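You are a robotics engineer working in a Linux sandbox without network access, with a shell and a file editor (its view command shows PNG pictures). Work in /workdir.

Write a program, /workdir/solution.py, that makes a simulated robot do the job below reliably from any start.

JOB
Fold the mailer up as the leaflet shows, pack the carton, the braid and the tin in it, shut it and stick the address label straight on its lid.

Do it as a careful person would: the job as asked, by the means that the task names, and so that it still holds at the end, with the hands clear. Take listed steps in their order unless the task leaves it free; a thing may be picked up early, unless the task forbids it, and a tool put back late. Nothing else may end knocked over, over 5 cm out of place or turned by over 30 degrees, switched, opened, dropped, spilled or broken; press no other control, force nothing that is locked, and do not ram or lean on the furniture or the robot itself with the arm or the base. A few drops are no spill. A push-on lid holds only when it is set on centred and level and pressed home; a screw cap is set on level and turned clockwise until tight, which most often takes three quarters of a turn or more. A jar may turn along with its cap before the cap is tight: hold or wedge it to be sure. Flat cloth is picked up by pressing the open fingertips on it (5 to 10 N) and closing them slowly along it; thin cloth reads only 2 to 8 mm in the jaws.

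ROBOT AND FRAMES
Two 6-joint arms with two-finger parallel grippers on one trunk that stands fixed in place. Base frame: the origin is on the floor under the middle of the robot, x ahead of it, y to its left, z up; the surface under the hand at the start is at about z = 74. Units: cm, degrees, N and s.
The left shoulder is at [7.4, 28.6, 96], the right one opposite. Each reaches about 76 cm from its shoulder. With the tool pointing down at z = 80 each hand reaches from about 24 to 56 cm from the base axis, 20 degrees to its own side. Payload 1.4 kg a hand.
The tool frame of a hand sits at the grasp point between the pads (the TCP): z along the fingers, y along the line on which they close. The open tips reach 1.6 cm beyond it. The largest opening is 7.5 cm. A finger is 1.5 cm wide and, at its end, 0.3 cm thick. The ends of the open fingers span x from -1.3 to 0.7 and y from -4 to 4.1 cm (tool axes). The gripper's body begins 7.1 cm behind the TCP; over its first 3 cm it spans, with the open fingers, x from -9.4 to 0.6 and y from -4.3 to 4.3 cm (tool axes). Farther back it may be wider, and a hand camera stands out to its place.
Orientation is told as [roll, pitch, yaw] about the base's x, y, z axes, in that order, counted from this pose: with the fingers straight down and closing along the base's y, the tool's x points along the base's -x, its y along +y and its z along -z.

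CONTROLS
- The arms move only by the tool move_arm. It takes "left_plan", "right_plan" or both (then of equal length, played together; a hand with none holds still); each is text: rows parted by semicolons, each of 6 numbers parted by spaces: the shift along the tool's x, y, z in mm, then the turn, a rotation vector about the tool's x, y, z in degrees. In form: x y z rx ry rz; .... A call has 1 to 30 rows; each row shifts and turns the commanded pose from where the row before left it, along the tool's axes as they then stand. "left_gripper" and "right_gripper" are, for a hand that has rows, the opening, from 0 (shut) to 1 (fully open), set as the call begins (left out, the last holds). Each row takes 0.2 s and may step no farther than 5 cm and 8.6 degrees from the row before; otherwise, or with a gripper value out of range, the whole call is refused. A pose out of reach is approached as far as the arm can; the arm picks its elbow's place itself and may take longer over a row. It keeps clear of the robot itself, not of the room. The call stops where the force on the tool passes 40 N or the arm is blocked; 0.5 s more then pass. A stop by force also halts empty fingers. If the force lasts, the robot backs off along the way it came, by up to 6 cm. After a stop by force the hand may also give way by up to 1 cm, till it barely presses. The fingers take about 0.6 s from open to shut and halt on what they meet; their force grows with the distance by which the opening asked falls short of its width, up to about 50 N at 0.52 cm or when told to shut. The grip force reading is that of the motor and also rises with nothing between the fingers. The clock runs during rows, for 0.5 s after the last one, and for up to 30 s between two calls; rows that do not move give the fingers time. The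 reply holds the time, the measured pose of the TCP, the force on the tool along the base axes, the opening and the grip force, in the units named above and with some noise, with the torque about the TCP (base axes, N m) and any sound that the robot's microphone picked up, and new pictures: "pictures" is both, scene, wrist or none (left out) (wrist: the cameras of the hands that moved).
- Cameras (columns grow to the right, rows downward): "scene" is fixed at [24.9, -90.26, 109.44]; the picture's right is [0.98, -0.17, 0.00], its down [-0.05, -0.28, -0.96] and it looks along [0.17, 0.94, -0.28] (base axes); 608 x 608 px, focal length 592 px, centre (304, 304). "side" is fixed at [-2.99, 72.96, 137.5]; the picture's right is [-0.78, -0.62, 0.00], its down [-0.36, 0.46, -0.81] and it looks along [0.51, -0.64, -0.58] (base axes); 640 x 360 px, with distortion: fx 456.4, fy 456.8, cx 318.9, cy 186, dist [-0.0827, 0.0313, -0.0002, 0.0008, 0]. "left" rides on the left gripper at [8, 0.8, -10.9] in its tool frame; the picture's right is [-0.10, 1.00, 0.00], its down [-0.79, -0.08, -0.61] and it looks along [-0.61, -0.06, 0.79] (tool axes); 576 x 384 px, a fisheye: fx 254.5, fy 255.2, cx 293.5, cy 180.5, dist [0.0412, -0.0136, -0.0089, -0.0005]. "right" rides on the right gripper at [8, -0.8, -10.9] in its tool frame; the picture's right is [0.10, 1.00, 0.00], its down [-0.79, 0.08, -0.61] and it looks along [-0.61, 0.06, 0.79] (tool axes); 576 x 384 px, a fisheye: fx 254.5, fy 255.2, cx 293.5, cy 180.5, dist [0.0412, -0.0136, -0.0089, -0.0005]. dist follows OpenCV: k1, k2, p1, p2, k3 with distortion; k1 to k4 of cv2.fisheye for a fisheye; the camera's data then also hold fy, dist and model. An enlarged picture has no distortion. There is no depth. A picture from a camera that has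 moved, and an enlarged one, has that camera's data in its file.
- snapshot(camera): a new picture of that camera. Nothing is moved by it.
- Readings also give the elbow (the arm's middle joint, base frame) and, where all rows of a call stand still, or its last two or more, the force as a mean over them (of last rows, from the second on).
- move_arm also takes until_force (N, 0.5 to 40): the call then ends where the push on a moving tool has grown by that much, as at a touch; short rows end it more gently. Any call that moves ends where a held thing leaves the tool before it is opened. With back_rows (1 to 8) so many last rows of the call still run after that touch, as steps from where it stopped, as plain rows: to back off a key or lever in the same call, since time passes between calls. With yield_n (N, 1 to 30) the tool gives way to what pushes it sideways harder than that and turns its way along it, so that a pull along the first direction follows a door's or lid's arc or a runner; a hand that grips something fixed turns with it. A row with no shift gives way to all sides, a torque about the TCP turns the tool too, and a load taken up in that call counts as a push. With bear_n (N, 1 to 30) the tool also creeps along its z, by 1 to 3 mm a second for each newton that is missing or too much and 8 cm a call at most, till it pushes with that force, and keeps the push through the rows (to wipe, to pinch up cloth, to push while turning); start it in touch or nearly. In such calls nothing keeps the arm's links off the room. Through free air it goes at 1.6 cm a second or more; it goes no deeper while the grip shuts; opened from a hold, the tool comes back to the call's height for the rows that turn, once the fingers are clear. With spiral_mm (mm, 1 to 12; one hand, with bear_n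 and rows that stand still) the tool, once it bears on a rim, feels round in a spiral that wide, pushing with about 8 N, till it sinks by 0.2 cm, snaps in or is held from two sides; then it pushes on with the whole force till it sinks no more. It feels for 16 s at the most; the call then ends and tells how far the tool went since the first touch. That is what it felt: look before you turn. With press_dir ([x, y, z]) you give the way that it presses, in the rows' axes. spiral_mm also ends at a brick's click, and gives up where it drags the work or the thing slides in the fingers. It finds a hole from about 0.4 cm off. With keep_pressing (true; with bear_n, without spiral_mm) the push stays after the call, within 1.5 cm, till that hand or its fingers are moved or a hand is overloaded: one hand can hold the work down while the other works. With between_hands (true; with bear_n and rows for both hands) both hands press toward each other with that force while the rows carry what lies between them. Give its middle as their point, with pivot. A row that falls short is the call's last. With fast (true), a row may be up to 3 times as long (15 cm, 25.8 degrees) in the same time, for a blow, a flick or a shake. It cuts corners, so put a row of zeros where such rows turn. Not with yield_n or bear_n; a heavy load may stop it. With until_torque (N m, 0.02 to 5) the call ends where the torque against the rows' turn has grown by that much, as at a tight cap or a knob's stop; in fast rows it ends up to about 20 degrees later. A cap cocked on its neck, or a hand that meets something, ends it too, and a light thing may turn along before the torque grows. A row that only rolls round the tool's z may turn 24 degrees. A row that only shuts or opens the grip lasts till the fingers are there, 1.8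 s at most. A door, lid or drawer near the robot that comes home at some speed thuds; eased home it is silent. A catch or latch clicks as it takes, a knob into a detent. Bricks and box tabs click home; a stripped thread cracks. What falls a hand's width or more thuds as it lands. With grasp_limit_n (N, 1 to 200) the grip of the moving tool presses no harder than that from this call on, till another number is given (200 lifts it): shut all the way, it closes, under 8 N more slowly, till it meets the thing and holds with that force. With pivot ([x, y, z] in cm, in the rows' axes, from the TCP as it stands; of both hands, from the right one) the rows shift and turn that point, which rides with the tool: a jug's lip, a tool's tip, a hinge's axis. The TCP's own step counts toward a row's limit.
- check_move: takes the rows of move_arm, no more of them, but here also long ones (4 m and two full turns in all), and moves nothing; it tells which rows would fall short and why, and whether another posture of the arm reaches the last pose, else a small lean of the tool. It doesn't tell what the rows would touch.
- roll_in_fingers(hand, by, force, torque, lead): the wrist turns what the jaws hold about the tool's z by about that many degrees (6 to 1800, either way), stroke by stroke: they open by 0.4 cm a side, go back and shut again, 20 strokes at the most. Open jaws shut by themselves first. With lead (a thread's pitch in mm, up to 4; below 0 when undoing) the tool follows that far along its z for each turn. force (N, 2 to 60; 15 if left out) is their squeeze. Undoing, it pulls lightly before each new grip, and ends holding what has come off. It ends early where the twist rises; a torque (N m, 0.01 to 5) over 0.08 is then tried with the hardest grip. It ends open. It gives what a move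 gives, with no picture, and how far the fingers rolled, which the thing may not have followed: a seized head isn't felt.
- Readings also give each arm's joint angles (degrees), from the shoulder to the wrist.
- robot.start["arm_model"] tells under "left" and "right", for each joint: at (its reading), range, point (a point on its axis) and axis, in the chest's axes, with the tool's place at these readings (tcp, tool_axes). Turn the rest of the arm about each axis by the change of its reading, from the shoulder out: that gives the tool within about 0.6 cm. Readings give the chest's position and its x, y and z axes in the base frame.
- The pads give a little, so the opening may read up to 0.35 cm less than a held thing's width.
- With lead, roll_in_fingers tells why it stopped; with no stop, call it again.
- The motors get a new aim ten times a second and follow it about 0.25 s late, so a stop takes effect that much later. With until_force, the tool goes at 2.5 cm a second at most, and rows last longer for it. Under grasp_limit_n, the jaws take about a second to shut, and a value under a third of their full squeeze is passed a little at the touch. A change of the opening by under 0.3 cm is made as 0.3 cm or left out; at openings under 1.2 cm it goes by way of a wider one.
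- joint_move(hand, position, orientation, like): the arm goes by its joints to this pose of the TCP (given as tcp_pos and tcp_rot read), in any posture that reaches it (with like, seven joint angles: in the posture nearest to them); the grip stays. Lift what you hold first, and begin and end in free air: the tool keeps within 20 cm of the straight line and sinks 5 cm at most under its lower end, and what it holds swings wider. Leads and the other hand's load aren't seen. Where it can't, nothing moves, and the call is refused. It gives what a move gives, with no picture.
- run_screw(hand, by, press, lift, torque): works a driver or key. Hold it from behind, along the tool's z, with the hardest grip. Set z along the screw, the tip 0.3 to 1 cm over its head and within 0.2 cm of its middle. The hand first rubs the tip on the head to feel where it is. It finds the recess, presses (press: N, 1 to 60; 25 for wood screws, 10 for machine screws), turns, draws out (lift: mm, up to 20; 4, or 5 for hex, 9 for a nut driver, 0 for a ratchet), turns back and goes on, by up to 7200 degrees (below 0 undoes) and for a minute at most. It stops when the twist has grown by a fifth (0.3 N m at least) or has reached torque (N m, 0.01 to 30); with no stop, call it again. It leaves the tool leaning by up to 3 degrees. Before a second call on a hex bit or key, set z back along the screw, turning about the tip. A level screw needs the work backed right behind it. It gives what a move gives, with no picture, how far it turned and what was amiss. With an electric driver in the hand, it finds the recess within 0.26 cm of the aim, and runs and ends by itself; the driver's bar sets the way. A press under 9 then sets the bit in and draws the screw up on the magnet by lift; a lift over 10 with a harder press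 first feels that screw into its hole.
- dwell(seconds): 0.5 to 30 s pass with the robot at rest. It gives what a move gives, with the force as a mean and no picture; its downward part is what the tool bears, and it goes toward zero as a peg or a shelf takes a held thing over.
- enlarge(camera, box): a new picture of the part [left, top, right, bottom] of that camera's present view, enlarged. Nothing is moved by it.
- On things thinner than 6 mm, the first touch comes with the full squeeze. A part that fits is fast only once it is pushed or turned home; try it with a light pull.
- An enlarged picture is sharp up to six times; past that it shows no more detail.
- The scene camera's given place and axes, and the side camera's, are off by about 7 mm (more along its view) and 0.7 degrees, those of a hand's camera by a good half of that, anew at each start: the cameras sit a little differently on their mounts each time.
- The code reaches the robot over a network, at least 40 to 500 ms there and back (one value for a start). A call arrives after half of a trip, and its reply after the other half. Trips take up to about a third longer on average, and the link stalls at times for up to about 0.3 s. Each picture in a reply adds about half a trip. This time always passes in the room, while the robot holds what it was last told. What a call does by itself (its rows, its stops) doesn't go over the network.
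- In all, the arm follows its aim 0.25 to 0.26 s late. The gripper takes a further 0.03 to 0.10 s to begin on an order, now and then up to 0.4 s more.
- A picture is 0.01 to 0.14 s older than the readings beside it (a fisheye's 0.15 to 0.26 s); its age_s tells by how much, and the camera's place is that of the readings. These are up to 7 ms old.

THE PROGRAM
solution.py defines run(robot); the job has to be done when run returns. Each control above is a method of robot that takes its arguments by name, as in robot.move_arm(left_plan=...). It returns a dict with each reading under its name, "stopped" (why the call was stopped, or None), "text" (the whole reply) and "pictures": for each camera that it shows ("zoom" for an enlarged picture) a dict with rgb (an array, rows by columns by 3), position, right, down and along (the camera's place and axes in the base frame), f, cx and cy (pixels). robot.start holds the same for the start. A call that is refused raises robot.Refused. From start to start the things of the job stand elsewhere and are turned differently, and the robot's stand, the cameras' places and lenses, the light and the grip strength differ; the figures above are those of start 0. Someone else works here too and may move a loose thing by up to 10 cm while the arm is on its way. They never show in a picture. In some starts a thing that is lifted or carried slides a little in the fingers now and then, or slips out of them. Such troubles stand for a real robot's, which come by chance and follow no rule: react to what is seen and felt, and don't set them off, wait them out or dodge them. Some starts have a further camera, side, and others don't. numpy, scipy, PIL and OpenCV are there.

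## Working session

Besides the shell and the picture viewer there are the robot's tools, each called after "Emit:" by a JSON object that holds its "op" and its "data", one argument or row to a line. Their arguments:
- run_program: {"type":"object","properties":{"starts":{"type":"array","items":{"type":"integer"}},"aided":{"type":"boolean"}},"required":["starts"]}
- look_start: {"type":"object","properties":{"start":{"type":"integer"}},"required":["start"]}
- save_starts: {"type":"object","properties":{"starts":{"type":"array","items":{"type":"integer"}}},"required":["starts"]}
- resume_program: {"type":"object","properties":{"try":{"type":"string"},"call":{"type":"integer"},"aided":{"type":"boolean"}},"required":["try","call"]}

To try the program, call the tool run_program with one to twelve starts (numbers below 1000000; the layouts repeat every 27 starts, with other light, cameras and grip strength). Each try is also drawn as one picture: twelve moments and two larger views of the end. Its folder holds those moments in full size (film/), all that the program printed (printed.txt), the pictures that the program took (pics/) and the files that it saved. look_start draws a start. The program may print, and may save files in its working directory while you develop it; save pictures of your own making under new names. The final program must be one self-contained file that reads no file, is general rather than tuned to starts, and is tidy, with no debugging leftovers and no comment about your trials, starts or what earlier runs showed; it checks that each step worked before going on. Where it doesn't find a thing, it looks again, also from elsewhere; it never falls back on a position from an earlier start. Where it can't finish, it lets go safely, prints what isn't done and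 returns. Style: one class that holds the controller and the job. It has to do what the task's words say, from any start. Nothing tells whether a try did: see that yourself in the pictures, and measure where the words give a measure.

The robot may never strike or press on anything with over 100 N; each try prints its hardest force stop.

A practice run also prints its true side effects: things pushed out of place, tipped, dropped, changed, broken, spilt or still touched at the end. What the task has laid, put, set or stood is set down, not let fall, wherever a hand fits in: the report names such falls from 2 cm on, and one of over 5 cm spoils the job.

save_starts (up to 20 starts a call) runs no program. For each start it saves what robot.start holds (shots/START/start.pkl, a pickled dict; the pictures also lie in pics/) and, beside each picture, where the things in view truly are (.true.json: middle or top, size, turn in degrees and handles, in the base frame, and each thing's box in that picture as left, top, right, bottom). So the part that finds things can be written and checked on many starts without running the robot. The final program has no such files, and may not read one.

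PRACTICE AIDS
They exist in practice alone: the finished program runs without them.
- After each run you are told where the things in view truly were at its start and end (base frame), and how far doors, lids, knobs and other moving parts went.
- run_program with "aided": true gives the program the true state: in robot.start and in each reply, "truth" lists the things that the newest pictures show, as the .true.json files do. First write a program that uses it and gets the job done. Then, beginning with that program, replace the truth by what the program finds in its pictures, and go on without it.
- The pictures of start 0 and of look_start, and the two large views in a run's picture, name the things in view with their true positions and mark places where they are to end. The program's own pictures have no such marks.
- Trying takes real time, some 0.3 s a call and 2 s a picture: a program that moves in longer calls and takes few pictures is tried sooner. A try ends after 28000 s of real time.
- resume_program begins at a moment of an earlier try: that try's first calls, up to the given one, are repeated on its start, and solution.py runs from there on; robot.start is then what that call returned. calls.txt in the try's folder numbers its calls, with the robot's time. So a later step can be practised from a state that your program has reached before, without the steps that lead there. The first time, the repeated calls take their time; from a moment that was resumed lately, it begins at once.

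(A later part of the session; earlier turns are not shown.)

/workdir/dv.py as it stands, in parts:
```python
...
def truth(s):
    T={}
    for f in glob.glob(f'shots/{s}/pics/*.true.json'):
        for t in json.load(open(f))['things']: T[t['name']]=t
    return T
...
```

```bash
cd /workdir; cat mock.py pm.py dv.py ov.py
```

```text
"""kinematic mock: catches python errors and unreachable poses"""
from dv import truth
import pickle,sys
exec(open('solution.py').read())
class Mock:
    Refused=RuntimeError
    def __init__(s,st): s.start=st; s.r={k:v for k,v in st.items() if k not in('pictures','arm_model')}; s.t=0; s.trace=[]
    def move_arm(s,**k):
        for h in HANDS:
            if h+'_gripper' in k: assert 0<=k[h+'_gripper']<=1; s.r[h+'_finger_gap']=k[h+'_gripper']*7.5
        P={}
        for h in HANDS:
            p=np.array(s.r[h+'_tcp_pos']); R=Rotation.from_euler('xyz',s.r[h+'_tcp_rot'],degrees=True).as_matrix()*[-1,1,-1]; P[h]=[(p,R)]
            if h+'_plan' not in k: continue
            rows=np.array([r.split() for r in k[h+'_plan'].split(';')],float); n=len(rows); q=np.array(s.r[h+'_joint angles'])[JOINTS]
            assert n<=30 and np.linalg.norm(rows[:,:3],axis=1).max()<=50 and np.linalg.norm(rows[:,3:],axis=1).max()<=8.6,rows
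            for r in rows: p=p+R@r[:3]/10; R=R@spin(r[3:]); P[h].append((p,R)); q=s.job.inverse(h,p,R,q)[0]
            s.r[h+'_tcp_pos']=list(p); s.r[h+'_tcp_rot']=list(Rotation.from_matrix(R*[-1,1,-1]).as_euler('xyz',degrees=True)); s.r[h+'_joint angles']=list(np.insert(q,2,0))
        s.t+=.2*n+.5; s.r['t']=round(s.t,1); s.r['text']=''; s.trace.append((P,{h:s.r[h+'_finger_gap'] for h in HANDS})); return dict(s.r)
    def dwell(s,**k): return dict(s.r)
for _n in dir(Dev):
    if _n[0]=='x': setattr(MailerJob,_n,getattr(Dev,_n))
def rect(c,sz,yaw): return np.array([np.array(c)[:2]+(spin(Z*yaw)@[a*sz[0]/2,b*sz[1]/2,0])[:2] for a,b in ((1,1),(1,-1),(-1,-1),(-1,1))])
class MJ(MailerJob):
    def peek(s,*a): pass
    def zoom(s,*a,**k): pass
    def log(s,*a): pass
    def zoomb(s,*a): pass
    def view(s,h): return None
    def survey(s,stations):
        for st in stations: s.drive({h:[st[h]] for h in HANDS},{h:7.5 for h in HANDS},step=4)
    def measure(s,hands,name,c,*a,**k): s.angles[name]=90; return 90
    def locate(s,*a,**k): return 1
    def listen(s,r): s.reply=r; s.clicks+=1
    def gap(s,h): return 1
def make(n):
    st=pickle.load(open(f'shots/{n}/start.pkl','rb')); r=Mock(st); j=MJ(r); r.job=j; T=truth(n); m=T['mailer']; l=T['address label']; tr=T.get('order tray')
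    if tr is None:
        cs=np.array([T[k]['centre'] for k in ('carton','braid','tin') if k in T]); d=cs[0]-cs[-1]; tr=dict(centre=cs.mean(0),yaw=np.degrees(np.arctan2(d[1],d[0]))+90)
    j.tray=rect(tr['centre'],(15,27),tr['yaw']); j.feeder=rect(l['centre']+spin(Z*l['yaw'])@[0,4.05,0],(12,11.8),l['yaw']); j.place=np.array([*m['centre'][:2],m['yaw']]); j.T=T
    for h in HANDS:
        p,R,_=j.to_base(pose((SIDE[h]*20,33,21),across(h)),(0,0,-90)); r.r[h+'_tcp_pos']=list(p); r.r[h+'_tcp_rot']=[0,0,0]; r.r[h+'_joint angles']=list(np.insert(j.inverse(h,p,R)[0],2,0))
    j.reply=dict(r.r); j.command={h:j.reading(h) for h in HANDS}; j.aim={h:j.where(h) for h in HANDS}; return j

from scipy.spatial import cKDTree
def seg(a,b,st=.5): a,b=np.array(a,float),np.array(b,float); return np.linspace(a,b,int(np.linalg.norm(b-a)/st)+2)
def finger():
    Pn=[]
    for z in np.r_[np.arange(1.55,-6.3,-.5),-6.3]:
        x0=np.interp(-z,[-1.55,2.6,4.2,5.2],[-.6,-4.3,-6.5,-9.4]); t=np.interp(-z,[-1.55,1.2,5.3],[.2,.65,2.3]); t2=.2+(t-.2)*.4
        Pn+=[seg([.7,0,z],[x0,0,z]),seg([.7,0,z],[.7,t,z]),seg([.7,t,z],[max(x0,-2),t,z]),seg([max(x0,-2),t,z],[x0,t2,z])]
    return np.vstack(Pn)
FING=finger()
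def boxpts(lo,hi,st=.8):
    g=np.stack(np.meshgrid(*[np.linspace(a,b,int((b-a)/st)+2) for a,b in zip(lo,hi)]),-1).reshape(-1,3)
    return g[(np.isclose(g,lo)|np.isclose(g,hi)).any(1)]
def cyl(a,b,r,st=1.):
    a,b=np.array(a,float),np.array(b,float); d=unit(b-a); u=unit(np.cross(d,[.3,.5,.81])); v=np.cross(d,u); t=np.linspace(0,6.283,int(6.283*r/st)+4)
    ring=np.cos(t)[:,None]*u+np.sin(t)[:,None]*v
    return np.vstack([(seg(a,b,st)[:,None]+r*ring).reshape(-1,3)]+[e+r*.5*ring for e in (a,b)])
PLATE=boxpts([-9.4,-4.3,-8.7],[.7,4.3,-6.3]); BODY=cyl([-4.4,0,-8.7],[-4.4,0,-19],2.9)
CAM={h:np.r_[boxpts([7,-.8*SIDE[h]-1.3,-13.5],[10,-.8*SIDE[h]+1.3,-10.4]),cyl([-2,0,-12],[8,-.8*SIDE[h],-12],.5)] for h in HANDS}
def parts(j,h,p,R,gap,q0=None):
    q,e=j.inverse(h,p,R,q0); _,_,A,Pt=j.forward(h,q); f=lambda X:p+X@R.T; w=p+R@[-4.4,0,-16.6]; r=j.arms[h]['range']
    return dict(f1=f(FING+[0,gap/2,0]),f2=f(FING*[1,-1,1]-[0,gap/2,0]),plate=f(PLATE),body=f(BODY),cam=f(CAM[h]),motor=cyl(w,w+unit(Pt[4]-w)*8.5,2.9),wrist=cyl(w+unit(Pt[4]-w)*4,Pt[3],2.8),fore=cyl(Pt[3],Pt[2],3.5,2)),q,(np.minimum(q-r[:,0],r[:,1]-q) if e<.2 else np.r_[-e,np.ones(5)*99])
def boxd(X,c,yaw,half): return np.linalg.norm(np.maximum(0,np.abs((X-c)@spin(Z*yaw))-half),axis=1).min()
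def pdist(X,k,T):
    R,t=T[k]; Y=(X-t)@R; poly=np.array(PANELS[k][3],float); a=poly; b=np.roll(poly,-1,0); d=b-a; L=(d*d).sum(1)+1e-9
    w=Y[:,None,:2]-a; s=np.clip((w*d).sum(2)/L,0,1); e=np.linalg.norm(w-s[...,None]*d,axis=2).min(1)
    cr=d[:,0]*w[...,1]-d[:,1]*w[...,0]; ins=(cr>=-1e-9).all(1)|(cr<=1e-9).all(1)
    return np.where(ins,np.abs(Y[:,2])-.15,np.hypot(e,np.maximum(0,np.abs(Y[:,2])-.15)))
def room(j,H):
    l=j.T['address label']; B=spin(Z*l['yaw']); out=[]
    (c,sz,a)=cv2.minAreaRect(np.float32(j.tray))
    for h,(P,q,m) in H.items():
        out.append(('joint',m.min()/3,f'{h[0]}{m.argmin()}'))
        for n,X in P.items():
            out+=[('feeder',min(boxd(X,l['centre']+B@[0,4.05,-3.75],l['yaw'],[6,5.9,3.75]),boxd(X,l['centre'],l['yaw'],[3,4.25,0])),h[0]+n),('tray',boxd(X,[*c,75],a,[sz[0]/2,sz[1]/2,1]),h[0]+n),('beam',boxd(X,[0,0,85.75],0,[14.5,60,2.75])-1,h[0]+n)]
            if n not in('f1','f2'): out.append(('table',X[:,2].min()-74,h[0]+n))
    if len(H)==2:
        A,Bb=[np.vstack(list(H[h][0].values())) for h in HANDS]; d,i=cKDTree(A).query(Bb,distance_upper_bound=4); k=d.argmin()
        nm=lambda h,i:list(H[h][0])[np.searchsorted(np.cumsum([len(x) for x in H[h][0].values()]),i,'right')]
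        if d[k]<4: out.append(('hands',d[k]-1,nm('left',i[k])+'-'+nm('right',k)))
    return out
def audit(j,lim=1.5,every=3):
    """worst clearances of the moves since the last audit"""
    worst={}; qs={h:None for h in HANDS}
    for ci,(P,gap) in enumerate(j.robot.trace):
        n=max(map(len,P.values()))
        for k in sorted(set(list(range(1,n,every))+[n-1])):
            H={h:parts(j,h,*P[h][min(k,len(P[h])-1)],gap[h],qs[h]) for h in HANDS}; qs={h:H[h][1] for h in HANDS}
            for w,d,n_ in room(j,H):
                if d<worst.get(w,(lim,))[0]: worst[w]=(d,n_,ci)
    j.robot.trace=[]; return ' '.join(f'{w}:{d:.1f}({n}@{c})' for w,(d,n,c) in worst.items())
def check(j,A,poses,lim=.6,skip=()):
    """poses: hand -> (p,R,w,gap) in the mailer frame"""
    T=panel_frames(A); o,B=frame_of(j.place); H={h:parts(j,h,*j.to_base(ps[:3])[:2],ps[3]) for h,ps in poses.items()}
    out=[f'{w}:{d:.1f}({n})' for w,d,n in room(j,H) if d<1.5]
    for h in H:
        for n,X in H[h][0].items():
            for k in PANELS:
                d=pdist((X-o)@B,k,T).min()
                if d<lim and k not in skip: out.append(f'{h[0]}.{n}-{k} {d:.1f}')
    return ', '.join(out)
def draw(j,A,poses,s=7):
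    T=panel_frames(A); ims=[]; o_,B=frame_of(j.place)
    X={h:(np.vstack(list(parts(j,h,*j.to_base(ps[:3])[:2],ps[3])[0].values()))-o_)@B for h,ps in poses.items()}
    for M,o in (([[1,0,0],[0,0,-1]],(200,300)),([[0,1,0],[0,0,-1]],(200,300)),([[1,0,0],[0,-1,0]],(200,190))):
        im=np.full((330,400,3),255,np.uint8); pr=lambda Y:np.int32(Y@np.array(M).T*s+o)
        for h,Y in X.items():
            q=pr(Y); q=q[(q[:,0]>=0)&(q[:,0]<400)&(q[:,1]>=0)&(q[:,1]<330)]; im[q[:,1],q[:,0]]=(200,0,0) if h=='left' else (0,130,0)
        for k in PANELS: R,t=T[k]; cv2.polylines(im,[pr(np.c_[PANELS[k][3],np.zeros(len(PANELS[k][3]))]@R.T+t)],True,(0,90,220))
        ims.append(im)
    cv2.imwrite('/workdir/v/m.png',np.hstack(ims))
def dry(args):
    n,names=args; j=make(n); o=f'{n}'
    for name in names:
        quiet=name.startswith('-'); name=name.lstrip('-')
        try: exec('j.'+name+('' if '(' in name else '()'))
        except Trouble as e: o+=f' [{name}] '+str(e)+' '+' '.join(f'{f.name}:{f.lineno}' for f in traceback.extract_tb(e.__traceback__)[2:]); break
        if name=='square_up': o+=f' {j.place}'
        if quiet: j.robot.trace=[]
        else: a=audit(j); o+=f' [{name[:22]}] '+a if a else ''
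    return o+f' t={j.robot.t:.0f}'
if __name__=='__main__':
    from multiprocessing import Pool
    ns=eval(sys.argv[2]) if len(sys.argv)>2 else range(27)
    for o in Pool(2).map(dry,[(n,[x.strip() for x in sys.argv[1].split(';')]) for n in ns]): print(o)
"""place map: leeway of a stage's poses over box places.  pm.py "stage;stage" """
from mock import *
from multiprocessing import Pool
def record(names,angles=None):
    j=make(2); j.place=np.array([40,0,-90.]); j.feeder=None
    j.angles={f'{h} {n}':90 for h in HANDS for n in('outer','top','inner','front ear','back ear')}; j.angles.update(back=89.5,front=89,lid=0); j.angles.update(angles or {})
    rec=[]
    def drive(ways,*a,**k):
        ln=[f.lineno for f in traceback.extract_stack() if f.filename=='<string>' and f.name not in('go','move','work','<module>')][-1]
        for h,w in ways.items():
            for i,t in enumerate(w):
                if i in(0,len(w)//2,len(w)-1): rec.append((h,j.to_mailer(t),ln))
            j.aim[h]=w[-1]
    j.drive=drive; j.swing=lambda h,t,p=None:[j.to_base(t,p)]
    for n in names: exec('j.'+n+('' if '(' in n else '()'))
    return j,rec
def cell(p):
    r=[]
    for h,t,ln in rec:
        q,e=j.inverse(h,*j.to_base(t,p)[:2],None,0); m=np.abs(j.arms[h]['range'].T-q).min(0); lw=j.leeway(h,[t],p)
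        r.append((lw,h[0]+(str(m.argmin()) if m.min()/3<=max(lw,0)+1e-6 else 'b'),ln))
    return min(r)
if __name__=='__main__':
    j,rec=record([s.strip() for s in sys.argv[1].split(';')])
    xs,ys,ws=eval(sys.argv[2]) if len(sys.argv)>2 else ((37,40,43),(-5,0,5),(-110,-100,-90,-80))
    P=[(x,y,w) for x in xs for y in ys for w in ws]; R=dict(zip(P,Pool(2).map(cell,P))); L=open('solution.py').read().split('\n')
    for x in xs:
        for y in ys: print(f'{x} {y:3d} ',*['%5.1f %s@%d '%R[x,y,w] for w in ws])
    for ln in sorted({r[2] for r in R.values()}): print(ln,L[ln-1].strip()[:150])
"""dev helpers"""
import json,glob,pickle,numpy as np,cv2
from PIL import Image
def load(path):
    c=json.load(open(path.replace('.png','.json')))
    for k in ('position','right','down','along','dist'):
        if k in c: c[k]=np.array(c[k],float)
    c['rgb']=np.array(Image.open(path).convert('RGB'))
    return c
def project(c,P):
    P=np.asarray(P,float); R=np.array([c['right'],c['down'],c['along']])
    q=(P-c['position'])@R.T
    fy=c.get('fy',c['f']); m=c.get('model')
    x,y,z=q[...,0],q[...,1],q[...,2]
    if m=='fisheye':
        r=np.hypot(x,y)+1e-12; th=np.arctan2(r,z); k=c['dist']; t2=th*th
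        s=th*(1+t2*(k[0]+t2*(k[1]+t2*(k[2]+t2*k[3]))))/r
        a,b=x*s,y*s
    else:
        a,b=x/z,y/z
        if m=='radial':
            k=c['dist']; r2=a*a+b*b; g=1+r2*(k[0]+r2*(k[1]+r2*k[4]))
            a,b=a*g+2*k[2]*a*b+k[3]*(r2+2*a*a), b*g+k[2]*(r2+2*b*b)+2*k[3]*a*b
    return np.stack([a*c['f']+c['cx'],b*fy+c['cy']],-1)
def truth(s):
    T={}
    for f in glob.glob(f'shots/{s}/pics/*.true.json'):
        for t in json.load(open(f))['things']: T[t['name']]=t
    return T
def rect(c,centre,yaw,z,ur,vr,ppc=20):
    u=np.arange(ur[0],ur[1],1/ppc); v=np.arange(vr[1],vr[0],-1/ppc)
    U,V=np.meshgrid(u,v); a=np.radians(yaw)
    P=np.stack([centre[0]+U*np.cos(a)-V*np.sin(a),centre[1]+U*np.sin(a)+V*np.cos(a),U*0+z],-1)
    p=project(c,P).astype(np.float32)
    return cv2.remap(c['rgb'],p[...,0],p[...,1],cv2.INTER_CUBIC)
def montage(ims,cols,out,size=None):
    ims=[Image.fromarray(i) if isinstance(i,np.ndarray) else (Image.open(i).convert('RGB') if isinstance(i,str) else i) for i in ims]
    if size: ims=[i.resize((int(i.width*size),int(i.height*size)),Image.LANCZOS) for i in ims]
    w=max(i.width for i in ims); h=max(i.height for i in ims)
    W=Image.new('RGB',(cols*w,((len(ims)+cols-1)//cols)*h))
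    for k,i in enumerate(ims): W.paste(i,((k%cols)*w,(k//cols)*h))
    W.save(out)
import pickle,sys,glob
exec(open('solution.py').read())
from dv import montage
def kept(run=None):
    K=pickle.load(open((run or sorted(glob.glob('runs/*'))[-1])+'/kept.pkl','rb'))
    return [dict(k,**{n:x for n,x in make_view(dict(k,right=k['axes'][0],down=k['axes'][1],along=k['axes'][2])).items() if n in('light','brown','rgb')},raw=k['rgb']) for k in K]
def tstate(v,base={}):
    T={t['name']:t for t in v['truth']}; A=dict(base)
    for n,t in T.items():
        if 'now' in t: A[n[7:].replace(' wall top',' top').replace(' wall','').replace('lid wing','wing').replace('tuck flap','tuck')]=t['now']
    return (np.r_[T['mailer']['centre'][:2],T['mailer']['yaw']] if 'mailer' in T else None),A
def over(v,place,A,col=(0,255,0),im=None,s=2):
    im=cv2.resize(v['raw'],None,fx=s,fy=s,interpolation=cv2.INTER_CUBIC) if im is None else im
    for P in mailer_rims(place,A).values():
        for q in project(v,P[:,0]): cv2.circle(im,(int((q[0]+.5)*s),int((q[1]+.5)*s)),1,col,-1)
    return im
```

```bash
cd /workdir; ls runs | tail -12; cat lr.sh zs.sh show.py; sed -n 1,200p runs/069_start2/log.txt | cut -c1-220 | sed -e 's/  */ /g' | head -70
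```

```text
058_start2
059_start2
060_start2
061_start2
062_start2
063_start2
064_start2
065_start2
066_start2
067_start2
068_start2
069_start2
#!/bin/bash
# ./lr.sh from to : raw log lines of these calls
d=$(ls -d /workdir/runs/* | tail -1)
awk -v a=$1 -v b=$2 '{n=($1=="T")?$2:$1} n+0>=a && n+0<=b' $d/log.txt | sed -e 's/  */ /g; s/\[ /[/g; s/ \]/]/g; s/\. / /g; s/\.\]/]/g' -e 's/ t [0-9.]* / /' | grep -E "${3:-.}" | cut -c1-190
#!/bin/bash
# montage of the last n zoom pictures
python3 show.py ${2:-3} ${3:-.6} $(ls $(ls -d runs/* | tail -1)/pics/*.png | grep -v /000_ | grep -n zoom | cut -d: -f1 | awk '{print $1-1}' | tail -${1:-6})
#!/usr/bin/env python3
"""show.py [run] cols size idx...  : montage of the last run's pictures"""
import sys,glob,os
from dv import *
a=sys.argv[1:]
run=sorted(glob.glob('runs/*'))[-1]
if a and a[0].startswith('r'): run=glob.glob('runs/%03d_*'%int(a.pop(0)[1:]))[0]
f=[x for x in sorted(glob.glob(run+'/pics/*.png')) if not os.path.basename(x).startswith('000')]
cols=int(a[0]); size=float(a[1]); 
if len(a)>2:
    g=[]
    for s in a[2:]:
        g+= f[slice(*[int(t) if t else None for t in s.split(':')])] if ':' in s else [f[int(s)]]
    f=g
ims=[]
for x in f:
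    im=np.array(Image.open(x).convert('RGB')); im=(255*(im/255.)**0.8).astype(np.uint8); k=size*576/max(im.shape[:2]) 
    im=cv2.resize(im,None,fx=k,fy=k,interpolation=cv2.INTER_AREA); cv2.putText(im,os.path.basename(x)[:-4],(3,14),0,.45,(0,255,255)); ims.append(im)
montage(ims,cols,'v/m.png')
== x7 from call 209 real 0
210 l t 440.0 aim [-22. -5. 16.] err [ 0.05 -0.25 -0.48] rot [-1.4 0.4 -0. ] F [2. 4. 1.] g 7.51 0.1 
== job.pack_good('carton',-2.9,CARD) from call 211 real 2
212 r t 443.4 aim [24.03 5.68 15. ] err [ 0.01 -0.04 0.31] rot [ 0. -0.6 -0.3] F [ 1. -5. -1.] g 7.51 0.1 
 T 213 lbe=89.5 lfe=89.5 liw=94.4 low=89.6 lwt=85.1 row=89.6 rwt=85.9 [[39.6, -2.0, 74.1], -90.0, 0]
== good carton [ 58.6 -13.2 -70. ] 0.0
214 r t 445.7 aim [18.86 -2.21 15. ] err [-0.22 0.23 0.08] rot [-0.2 -0.5 0.3] F [-1. 6. 0.] g 7.51 0.0 
 T 215 lfe=89.5 liw=94.4 low=89.6 lwt=85.1 riw=93.5 row=89.6 rwt=85.9 [[39.6, -2.0, 74.1], -90.0, 0]
== good carton [ 35.2 -23.4 -21.25] 0.58
216 r t 449.7 aim [21.6 -5.46 8.1 ] err [ 0.16 -0.21 -0.02] rot [-0.4 -0.4 -0.5] F [-0. 4. -1.] g 6.61 0.0 
 T 217 lfe=89.5 liw=94.4 low=89.6 lwt=85.1 riw=93.5 row=89.6 rwt=85.9 [[39.6, -2.0, 74.1], -90.0, 0]
== good carton [ 35.4 -23.1 -21.25] 0.79
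218 r t 451.6 aim [21.3 -5.25 4.3 ] err [ 0.08 -0.11 0.14] rot [ 0.1 -0.3 0.1] F [0. 0. 2.] g 6.61 0.2 
 T 219 lfe=89.5 liw=94.4 low=89.6 lwt=85.1 riw=93.5 row=89.6 rwt=85.9 [[39.6, -2.0, 74.1], -90.0, 0]
== good carton [ 35.35 -23. -21.25] 0.61
220 r t 454.4 aim [21.2 -5.3 1.1] err [ 0.16 -0.21 0.19] rot [ 0.2 -0.4 0. ] F [0. 0. 2.] g 6.61 0.0 
221 r t 458.6 aim [21.2 -5.3 1.1] err [ 0.04 -0.07 0.12] rot [ 0.1 -0.5 0.2] F [ 1. -2. -0.] g 4.73 7.6 
 T 222 lfe=89.5 liw=94.4 low=89.6 lwt=85.1 riw=93.5 row=89.6 rwt=85.9 [[39.6, -2.0, 74.1], -90.0, 0]
223 r t 460.7 aim [21.2 -5.3 4.1] err [ 0.23 -0.13 -0.03] rot [-0.2 -0.4 -0.2] F [-0. 3. -1.] g 4.73 7.9 
224 r t 464.4 aim [20. -2.7 9.7] err [ 0.05 -0.32 -0.17] rot [-0.7 -0.3 0.5] F [ 1. 0. -2.] g 4.73 7.3 
 T 225 lfe=89.5 low=89.6 lwt=85.1 rfe=89.5 riw=93.5 row=89.6 rwt=85.9 [[39.6, -2.0, 74.1], -90.0, 0]
== slid [-0.45 0. -2.48] 0.01
226 r t 468.1 aim [-2.9 0.6 9.2] err [ 0.13 -0.32 -0.01] rot [-0.6 -0.3 -0.1] F [ 3. -4. 0.] g 4.73 7.9 
 T 227 bw=89.1 fw=89.1 lfe=89.5 liw=94.4 low=89.6 lwt=85.1 rwt=85.9 [[39.6, -2.0, 74.1], -90.0, 0]
228 r t 472.0 aim [-2.9 0.6 1.1] err [ 0.15 -0.28 0.07] rot [-0.3 -0.1 -0.2] F [-1. -0. 1.] g 4.73 7.9 
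 T 229 bw=89.1 fw=89.1 lfe=89.5 liw=94.4 low=89.6 lwt=85.1 rfe=89.5 riw=93.5 row=89.6 [[39.6, -2.0, 74.1], -90.0, 0]
 T 230 bw=89.1 fw=89.1 lfe=89.5 liw=94.4 low=89.6 lwt=85.1 rfe=89.5 riw=93.5 row=89.6 [[39.6, -2.0, 74.1], -90.0, 0]
231 r t 477.6 aim [16. -2.7 10.7] err [ 0.21 -0.01 0.01] rot [-0.5 -0.7 -0.3] F [-1. 3. 0.] g 5.54 0.0 
== job.pack_good('braid',3.1,CARD) from call 232 real 41
233 r t 481.1 aim [24.03 5.68 15. ] err [ 0.05 -0.1 0.06] rot [ 0.2 -0.8 -0.3] F [ 0. -5. -1.] g 7.51 0.1 
 T 234 lfe=89.5 liw=94.4 low=89.6 lwt=85.1 rbe=89.5 row=89.6 rwt=85.9 [[39.6, -2.0, 74.1], -90.0, 0]
== good braid [ 42.6 -26.8 -30. ] 0.83
235 r t 484.7 aim [25.17 1.91 8.1 ] err [ 0.05 -0. 0.28] rot [-0.6 -0.6 -0.3] F [ 2. 3. -1.] g 6.61 0.0 
 T 236 lfe=89.5 low=89.6 lwt=85.1 rbe=89.5 riw=93.5 row=89.6 rwt=85.9 [[39.6, -2.0, 74.1], -90.0, 0]
== good braid [ 43.1 -26.1 -29.35] 0.7
237 r t 486.8 aim [24.47 2.42 4.3 ] err [ 0.12 -0.12 0.57] rot [-0.5 -0.4 -0.2] F [-0. 2. 0.] g 6.61 0.1 
 T 238 lfe=89.5 low=89.6 lwt=85.1 rbe=89.5 riw=93.5 row=89.6 rwt=85.9 [[39.6, -2.0, 74.1], -90.0, 0]
== good braid [ 40.95 -23.6 -25.65] 0.68
239 r t 488.9 aim [21.92 0.3 4.3 ] err [ 0.18 -0.26 0.07] rot [-0.5 -0.4 -0.2] F [ 1. 4. -3.] g 6.61 0.0 
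 T 240 lfe=89.5 low=89.6 lwt=85.1 rbe=89.5 riw=93.5 row=89.6 rwt=85.9 [[39.6, -2.0, 74.1], -90.0, 0]
== good braid [ 41. -23.8 -27.5] 0.69
241 r t 491.7 aim [22.13 0.36 1.1 ] err [-0.01 -0.14 0.23] rot [-0.2 -0.1 0.3] F [-0. -1. 1.] g 6.61 0.1 
242 r t 496.0 aim [22.13 0.36 1.1 ] err [ 0.01 -0.09 0.19] rot [-0.1 -0.2 -0.1] F [-0. -0. 0.] g 4.76 7.1 
 T 243 lfe=89.5 low=89.6 lwt=85.1 rbe=89.5 riw=93.5 row=89.6 rwt=85.9 [[39.6, -2.0, 74.1], -90.0, 0]
244 r t 498.0 aim [22.13 0.36 4.1 ] err [-0.03 -0. 0.07] rot [-0.1 -0.2 0. ] F [ 0. -0. -3.] g 4.76 7.2 
245 r t 501.3 aim [20. -2.7 9.7] err [-0.1 -0.14 0.17] rot [-0.5 -0.3 0.6] F [-1. 4. -1.] g 4.76 7.6 
 T 246 lfe=89.5 lwt=85.1 rbe=89.5 rfe=89.5 riw=93.5 row=89.6 rwt=85.9 [[39.6, -2.0, 74.1], -90.0, 0]
== slid [ 0.11 0. -2. ] 0.59
247 r t 504.8 aim [3.1 0.6 9.2] err [-0.04 -0.15 0.11] rot [-0.7 -0.3 -0. ] F [ 3. -4. 1.] g 4.76 8.1 
 T 248 bw=89.1 fw=89.1 rbe=89.5 rfe=89.5 riw=93.5 row=89.6 rwt=85.9 [[39.6, -2.0, 74.1], -90.0, 0]
249 r t 508.6 aim [3.1 0.6 1.1] err [-0.01 0.02 0.52] rot [ 0. -0.1 -0.1] F [-1. -2. 9.] g 4.76 8.7 
 T 250 bw=89.2 fw=89.4 lfe=89.5 liw=94.4 rbe=89.5 rfe=89.5 riw=93.5 row=89.6 rwt=85.9 [[39.5, -2.0, 74.1], -90.0, 0]
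 T 251 bw=89.2 fw=89.4 lfe=89.5 liw=94.4 rbe=89.5 rfe=89.5 riw=93.5 row=89.6 rwt=85.9 [[39.5, -2.0, 74.1], -90.0, 0]
252 r t 513.5 aim [16. -2.7 10.7] err [ 0.02 -0.09 0.02] rot [-0.5 -0.5 -0.4] F [-3. 3. -0.] g 5.57 0.1 
== job.pack_good('tin',-2.9,CARD+THICK) from call 253 real 80
254 r t 517.0 aim [24.03 5.68 15. ] err [ 0.12 -0.13 0.15] rot [-0.1 -0.6 -0.2] F [ 1. -6. -1.] g 7.45 0.0 
 T 255 lfe=89.5 liw=94.4 low=89.6 lwt=85.1 rbe=89.5 row=89.6 rwt=85.9 [[39.5, -2.1, 74.1], -90.0, 0]
== good tin [ 50.2 -30.15 0. ] 0.84
256 r t 519.9 aim [28.88 9.58 8.1 ] err [ 0.14 -0.1 0.06] rot [-0.5 -0.5 -0.4] F [ 0. 5. -1.] g 7.05 0.1 
 T 257 lbe=89.5 lfe=89.5 liw=94.4 low=89.6 lwt=85.1 rbe=89.5 rwt=85.9 [[39.5, -2.1, 74.1], -90.0, 0]
== good tin [ 50.35 -30.3 0. ] 0.85
258 r t 522.0 aim [29.03 9.73 4.3 ] err [ 0.12 -0.09 0.25] rot [-0.1 -0.5 -0.4] F [-0. -0. 3.] g 7.05 0.1 
 T 259 lbe=89.5 lfe=89.5 liw=94.4 low=89.6 lwt=85.1 rbe=89.5 row=89.6 [[39.5, -2.1, 74.1], -90.0, 0]
== good tin [ 50.35 -30.25 0. ] 0.46
260 r t 524.8 aim [28.98 9.73 1.1 ] err [ 0.24 -0.19 0.25] rot [-0.2 -0.5 -0.4] F [-1. -0. 2.] g 7.05 0.2 
261 r t 529.2 aim [28.98 9.73 1.1 ] err [ 0.22 -0.17 0.23] rot [-0.2 -0.6 -0.4] F [ 0. -2. 0.] g 4.96 6.4 
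 T 262 lbe=89.5 lfe=89.5 liw=94.4 low=89.6 lwt=85.1 riw=93.5 row=89.6 [[39.5, -2.1, 74.1], -90.0, 0]
263 r t 531.1 aim [28.98 9.73 4.1 ] err [ 0.18 -0.08 0.02] rot [-0.5 -0.6 -0.3] F [ 0. -0. -3.] g 4.96 6.4 
264 r t 533.4 aim [20. -2.7 9.7] err [-0.03 0.09 0.06] rot [-0.3 -0.2 0.3] F [ 0. 4. -1.] g 4.96 6.6 
 T 265 lfe=89.5 low=89.6 lwt=85.1 rfe=89.5 riw=93.5 row=89.6 rwt=85.9 [[39.5, -2.1, 74.1], -90.0, 0]
```

```bash
cd /workdir; python3 - <<'E'
from dv import *
for s in (2,7):
    T=truth(s)
    for k,t in T.items():
        if 'now' not in t: print(s,k,{a:b for a,b in t.items() if a not in('name','box')})
E
cat runs/069_start2/printed.txt | tail -5; ls runs/069_start2; tail -25 runs/069_start2/log.txt | cut -c1-200 | sed -e 's/  */ /g'
```

```text
2 mailer {'centre': [39.3, 2.9, 74.1], 'size': [18.6, 10.3, 0.3], 'yaw': -25.0, 'tilt': 0, 'foot_top_z': [74.0, 74.3]}
2 carton {'centre': [33.9, -24.0, 75.2], 'size': [7.5, 4.8, 1.6], 'yaw': -113.0, 'tilt': 0, 'foot_top_z': [74.4, 76.0]}
2 mailer inside {'top': [39.5, 3.2, 74.3], 'size': [14.2, 7.6], 'yaw': -25.0}
2 braid {'centre': [41.3, -27.5, 75.2], 'size': [8.5, 4.8, 1.6], 'yaw': -120.0, 'tilt': 0, 'foot_top_z': [74.4, 76.0]}
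2 tin {'centre': [48.8, -31.1, 75.2], 'size': [5.1, 5.1, 1.6], 'yaw': -108.0, 'tilt': 0, 'foot_top_z': [74.4, 76.0]}
2 address label {'centre': [38.7, 43.0, 81.5], 'size': [6.0, 8.5, 0.0], 'yaw': -68.0, 'tilt': 0, 'foot_top_z': [81.4, 81.6]}
2 order tray {'centre': [41.3, -27.5, 74.6], 'size': [15.0, 27.0, 1.2], 'yaw': -116.0, 'tilt': 0, 'foot_top_z': [74.0, 75.2]}
7 mailer {'centre': [33.7, 1.6, 74.1], 'size': [18.6, 10.3, 0.3], 'yaw': -82.0, 'tilt': 0, 'foot_top_z': [74.0, 74.3]}
7 carton {'centre': [42.6, -32.0, 75.2], 'size': [7.5, 4.8, 1.6], 'yaw': 92.0, 'tilt': 0, 'foot_top_z': [74.4, 76.0]}
7 mailer inside {'top': [34.1, 1.6, 74.3], 'size': [14.2, 7.6], 'yaw': -82.0}
7 braid {'centre': [34.4, -31.8, 75.2], 'size': [8.5, 4.8, 1.6], 'yaw': 85.0, 'tilt': 0, 'foot_top_z': [74.4, 76.0]}
7 tin {'centre': [26.1, -31.6, 75.2], 'size': [5.1, 5.1, 1.6], 'yaw': 97.0, 'tilt': 0, 'foot_top_z': [74.4, 76.0]}
7 address label {'centre': [36.9, 37.2, 81.5], 'size': [6.0, 8.5, 0.0], 'yaw': -68.0, 'tilt': 0, 'foot_top_z': [81.4, 81.6]}
calls.txt
ck_14_441.4_0.pkl
ck_15_479.0_0.pkl
ck_16_514.9_0.pkl
ck_17_547.8_0.pkl
ck_18_555.9_0.pkl
film
film.png
kept.pkl
log.txt
pics
printed.txt
solution.py
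256 r t 519.9 aim [28.88 9.58 8.1 ] err [ 0.14 -0.1 0.06] rot [-0.5 -0.5 -0.4] F [ 0. 5. -1.] g 7.05 0.1 
 T 257 lbe=89.5 lfe=89.5 liw=94.4 low=89.6 lwt=85.1 rbe=89.5 rwt=85.9 [[39.5, -2.1, 74.1], -90.0, 0]
== good tin [ 50.35 -30.3 0. ] 0.85
258 r t 522.0 aim [29.03 9.73 4.3 ] err [ 0.12 -0.09 0.25] rot [-0.1 -0.5 -0.4] F [-0. -0. 3.] g 7.05 0.1 
 T 259 lbe=89.5 lfe=89.5 liw=94.4 low=89.6 lwt=85.1 rbe=89.5 row=89.6 [[39.5, -2.1, 74.1], -90.0, 0]
== good tin [ 50.35 -30.25 0. ] 0.46
260 r t 524.8 aim [28.98 9.73 1.1 ] err [ 0.24 -0.19 0.25] rot [-0.2 -0.5 -0.4] F [-1. -0. 2.] g 7.05 0.2 
261 r t 529.2 aim [28.98 9.73 1.1 ] err [ 0.22 -0.17 0.23] rot [-0.2 -0.6 -0.4] F [ 0. -2. 0.] g 4.96 6.4 
 T 262 lbe=89.5 lfe=89.5 liw=94.4 low=89.6 lwt=85.1 riw=93.5 row=89.6 [[39.5, -2.1, 74.1], -90.0, 0]
263 r t 531.1 aim [28.98 9.73 4.1 ] err [ 0.18 -0.08 0.02] rot [-0.5 -0.6 -0.3] F [ 0. -0. -3.] g 4.96 6.4 
264 r t 533.4 aim [20. -2.7 9.7] err [-0.03 0.09 0.06] rot [-0.3 -0.2 0.3] F [ 0. 4. -1.] g 4.96 6.6 
 T 265 lfe=89.5 low=89.6 lwt=85.1 rfe=89.5 riw=93.5 row=89.6 rwt=85.9 [[39.5, -2.1, 74.1], -90.0, 0]
== slid [ -1.32 -0.26 -23. ] 0.19
266 r t 537.2 aim [-2.9 0.6 9.2] err [ 0.24 -0.03 -0.03] rot [-0.5 -0.4 -0.1] F [ 3. -3. 1.] g 4.96 6.6 
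 T 267 bw=89.2 fw=89.4 lfe=89.5 liw=94.4 low=89.6 lwt=85.1 rwt=85.9 [[39.5, -2.1, 74.1], -90.0, 0]
268 r t 540.8 aim [-2.9 0.6 2.7] err [ 0.09 -0.17 0.09] rot [-0.3 -0.5 -0. ] F [ 1. -1. 3.] g 4.96 6.1 
 T 269 bw=89.3 fw=89.4 lfe=89.5 liw=94.4 low=89.6 lwt=85.1 rfe=89.5 riw=93.5 row=89.6 [[39.5, -2.1, 74.1], -90.0, 0]
 T 270 bw=89.3 fw=89.4 lfe=89.5 liw=94.4 low=89.6 lwt=85.1 rfe=89.5 riw=93.5 row=89.6 [[39.5, -2.1, 74.1], -90.0, 0]
271 r t 546.5 aim [16. -2.7 10.7] err [ 0.18 -0.16 0.04] rot [-0.3 -0.6 -0.6] F [-3. 4. -0.] g 5.77 0.0 
== x8 from call 272 real 113
273 r t 552.6 aim [-3. -1. 15.] err [-0.2 -0.01 0.13] rot [0.4 0.5 0.2] F [-1. 0. 1.] g 7.48 0.2 
 T 274 bw=89.3 fw=89.4 lfe=89.5 liw=94.4 low=89.6 lwt=85.1 l=-0.6 rwt=85.9 [[39.5, -2.1, 74.1], -90.0, 0]
 T 275 bw=89.3 fw=89.4 lfe=89.5 liw=94.4 low=89.6 lwt=85.1 l=-0.6 rwt=85.9 [[39.5, -2.1, 74.1], -90.0, 0]
 T 276 bw=89.3 fw=89.4 lbe=89.5 lfe=89.5 liw=94.4 low=89.6 lwt=85.1 l=-0.6 [[39.5, -2.1, 74.1], -90.0, 0]
== end at call 277 real 120
```

```bash
cd /workdir; for r in 046 050 052 061 062 063 068; do echo "# $r"; grep -h "== loc" runs/${r}_*/log.txt | sed -e 's/  */ /g' | cut -c1-120; done; cat runs/063_start2/log.txt | sed -e 's/  */ /g; s/\[ /[/g; s/ \]/]/g; s/\. / /g; s/\.\]/]/g' -e 's/ t [0-9.]* / /' -e 's/ rot \[[^]]*\]//' -e 's/l[bf]e=[0-9.]* //g; s/r[bf]e=[0-9.]* //g; s/[lr][io]w=[0-9.]* //g; s/[lr]wt=[0-9.]* //g' | cut -c1-150 | sed -n 8,90p
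```

```text
# 046
== loc 0.78 [ 36.69 10.47 -88.52] {'right back ear': 91}
== loc 0.77 [ 36.6 10.94 -88.56] {'left back ear': 92}
# 050
== loc 0.75 [ 36.4 10.45 -88.34] {'front': 89}
# 052
== loc 0.77 [ 36.5 10.66 -89.16] {'front': 86, 'left front ear': 105}
== loc 0.95 [ 36.72 10.39 -88.74] {'front': 86, 'right front ear': 99}
# 061
== loc 0.80 [ 37.56 10.64 -87.12] {'lid': -3}
== loc 0.87 [ 38.96 -1.1 -89.16] {'lid': -2}
# 062
== loc 0.77 [ 40.31 -1.4 -88.99] {'lid': 5}
# 063
== loc 0.63 [ 40.33 -1.42 -88.84] {'lid': 0}
# 068
== loc 0.99 [ 39.77 -1.39 -83.94] {}
== crease_wings from call 209 real 13
210 l aim [-16.5 5.32 16.61] err [0.06 0.07 -0.61] F [2 -5 0] g 4.99 0.1 
211 l aim [-6.1 5.32 13.61] err [0.01 -0.24 -0.36] F [-1 1 2] g 4.99 0.1 
212 l aim [-6.1 5.32 13.61] err [-0.05 -0.17 -0.45] F [-1 -3 1] g 0.2 58.0 
213 l aim [-6.1 5.32 13.61] err [-0.05 -0.24 -0.57] F [-0 -0 6] g 0.2 58.0 
214 r aim [16.76 6.76 13.18] err [0.09 -0.17 0.07] F [-3 -5 0] g 5.45 0.2 
215 r aim [15.63 9.67 13.14] err [0.18 -0.3 -0.05] F [-3 -7 0] g 5.45 0.2 
216 r aim [5.5 5.37 13.21] err [0.24 -0.51 -0.11] F [2 -4 1] g 5.45 0.7 
 T 217 l=-1.2 rlW=131.2 [[39.1, -1.9, 74.2], -90.0, 0]
218 r aim [5.5 5.32 13.61] err [0.2 -0.4 -0.31] F [-0 -4 0] g 0.52 58.1 
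 T 219 l=-0.7 rlW=172.0 [[39.0, -1.8, 74.2], -91.0, 1]
220 l aim [-6.1 5.32 13.61] err [0.09 -0.23 -0.38] F [-2 1 -0] g 0.2 58.0 
221 l aim [-16 5.32 13.61] err [-0 -0.24 -0.46] F [1 -5 1] g 4.0 0.1 
222 l aim [-15.63 9.67 13.14] err [-0.09 -0.13 -0.56] F [1 -6 1] g 5.51 0.1 
223 l aim [-5.5 5.37 13.21] err [-0.07 -0.53 -0.6] F [-1 -5 -0] g 5.51 0.5 
 T 224 llW=128.3 rlW=172.0 [[39.7, -1.9, 74.2], -92.0, 0]
225 l aim [-5.5 5.32 13.61] err [-0.07 -0.26 -0.81] F [-2 -0 0] g 0.55 57.6 
 T 226 llW=172.0 rlW=172.0 [[39.4, -1.9, 74.3], -91.0, 0]
227 r aim [14.17 4.39 13.22] err [0.04 0.04 0.25] F [-2 -4 1] g 5.48 0.0 
 T 228 bw=89.4 llW=172.0 rlW=103.4 [[39.5, -2.1, 74.4], -88.0, 1]
== shut_lid from call 229 real 98
230 l aim [-5.5 0.64 11.6] err [-0.21 -0.25 -0.59] F [-2 -1 8] g 0.52 57.4 
230 r aim [15.43 -5.64 20.85] err [-0.05 0.19 0.17] F [1 3 0] g 0.0 44.3 
 T 231 bw=91.0 fw=89.4 llW=172.0 l=45.0 rlW=103.2 [[38.9, -2.0, 74.4], -88.0, 1]
 T 232 bw=91.1 fw=89.4 llW=172.0 l=45.0 rlW=103.2 [[38.9, -2.0, 74.4], -88.0, 1]
233 r aim [0.43 -5.3 18.22] err [-0.05 0.01 0.07] F [-3 4 0] g 0.0 45.0 
234 r aim [0.43 -6.83 13.2] err [0.46 -0.22 -0.44] F [-1 -1 5] g 0.0 44.0 
234 l aim [-5.5 0.64 11.6] err [0 -0.51 -0.84] F [0 -1 2] g 0.52 57.8 
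 T 235 bw=91.0 fw=89.4 llW=172.0 l=47.8 rlW=103.2 tf=64.6 [[38.7, -2.0, 74.1], -89.0, 0]
236 r aim [0.43 -3.79 9.97] err [0.28 0.16 0.26] F [3 -9 3] g 0.0 44.6 
236 l aim [-5.5 0.64 11.6] err [-0.27 -0.3 -0.82] F [1 5 0] g 0.52 57.9 
 T 237 fw=89.5 llW=172.0 l=47.8 rlW=103.2 tf=114.2 [[39.6, -1.7, 74.1], -84.0, 0]
 T 238 fw=89.5 llW=172.0 l=47.7 rlW=103.2 tf=114.2 [[39.6, -1.7, 74.1], -84.0, 0]
239 r aim [0.43 -4.05 8.07] err [0.06 0.4 0.47] F [0 -5 3] g 0.0 44.3 
239 l aim [-5.5 -0.13 10.56] err [-0.48 -0.13 -0.67] F [-1 5 5] g 0.52 57.7 
 T 240 fw=89.5 llW=172.0 l=58.7 rlW=103.2 tf=114.2 [[39.8, -1.4, 74.2], -83.0, 1]
 T 241 fw=89.5 llW=172.0 l=58.7 rlW=103.2 tf=114.2 [[39.8, -1.4, 74.2], -83.0, 0]
242 r aim [0.43 -1.05 13.92] err [0.08 0.13 0.15] F [2 -5 -0] g 0.0 44.2 
242 l aim [-5.5 -0.13 10.56] err [-0.27 -0.14 -0.6] F [-2 0 0] g 0.52 58.2 
243 r aim [0.43 -2.22 11.95] err [-0.04 0.04 -0.04] F [0 3 6] g 0.0 44.7 
 T 244 bw=91.0 fw=89.2 llW=172.0 l=59.2 rlW=103.2 tf=108.5 [[39.5, -1.6, 74.1], -83.0, 0]
245 l aim [-14.5 -0.13 10.56] err [0.09 -0.2 -0.51] F [2 0 -4] g 2.2 0.0 
 T 246 fw=89.1 llW=103.3 l=62.5 rlW=103.1 tf=107.6 [[39.2, -1.7, 74.2], -84.0, 1]
 T 247 fw=89.1 llW=103.3 l=62.5 rlW=103.1 tf=107.6 [[39.2, -1.7, 74.2], -84.0, 1]
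248 r aim [0.43 -3.31 8.02] err [0.39 -0.36 -0.18] F [-0 1 4] g 0.0 44.3 
 T 249 fw=89.3 l=89.0 rlW=103.1 tf=90.7 [[39.2, -1.7, 74.1], -84.0, 0]
250 r aim [0.43 -3.31 7.87] err [0.7 -0.7 -0.77] F [5 -5 22] g 0.0 44.8 
 T 251 fw=89.3 l=91.5 rlW=103.1 tf=88.1 [[39.0, -1.9, 74.1], -85.0, 0]
252 r aim [0.43 -2.07 12.2] err [0.11 0.08 -0.01] F [-1 -0 -2] g 0.0 44.5 
 T 253 bw=91.0 fw=89.3 llW=103.2 l=91.5 rlW=103.1 tf=88.1 [[39.0, -1.9, 74.1], -85.0, 0]
 T 254 bw=91.0 fw=89.3 llW=103.2 l=91.5 rlW=103.1 tf=88.1 [[39.0, -1.9, 74.1], -85.0, 0]
== end at call 255 real 172
```

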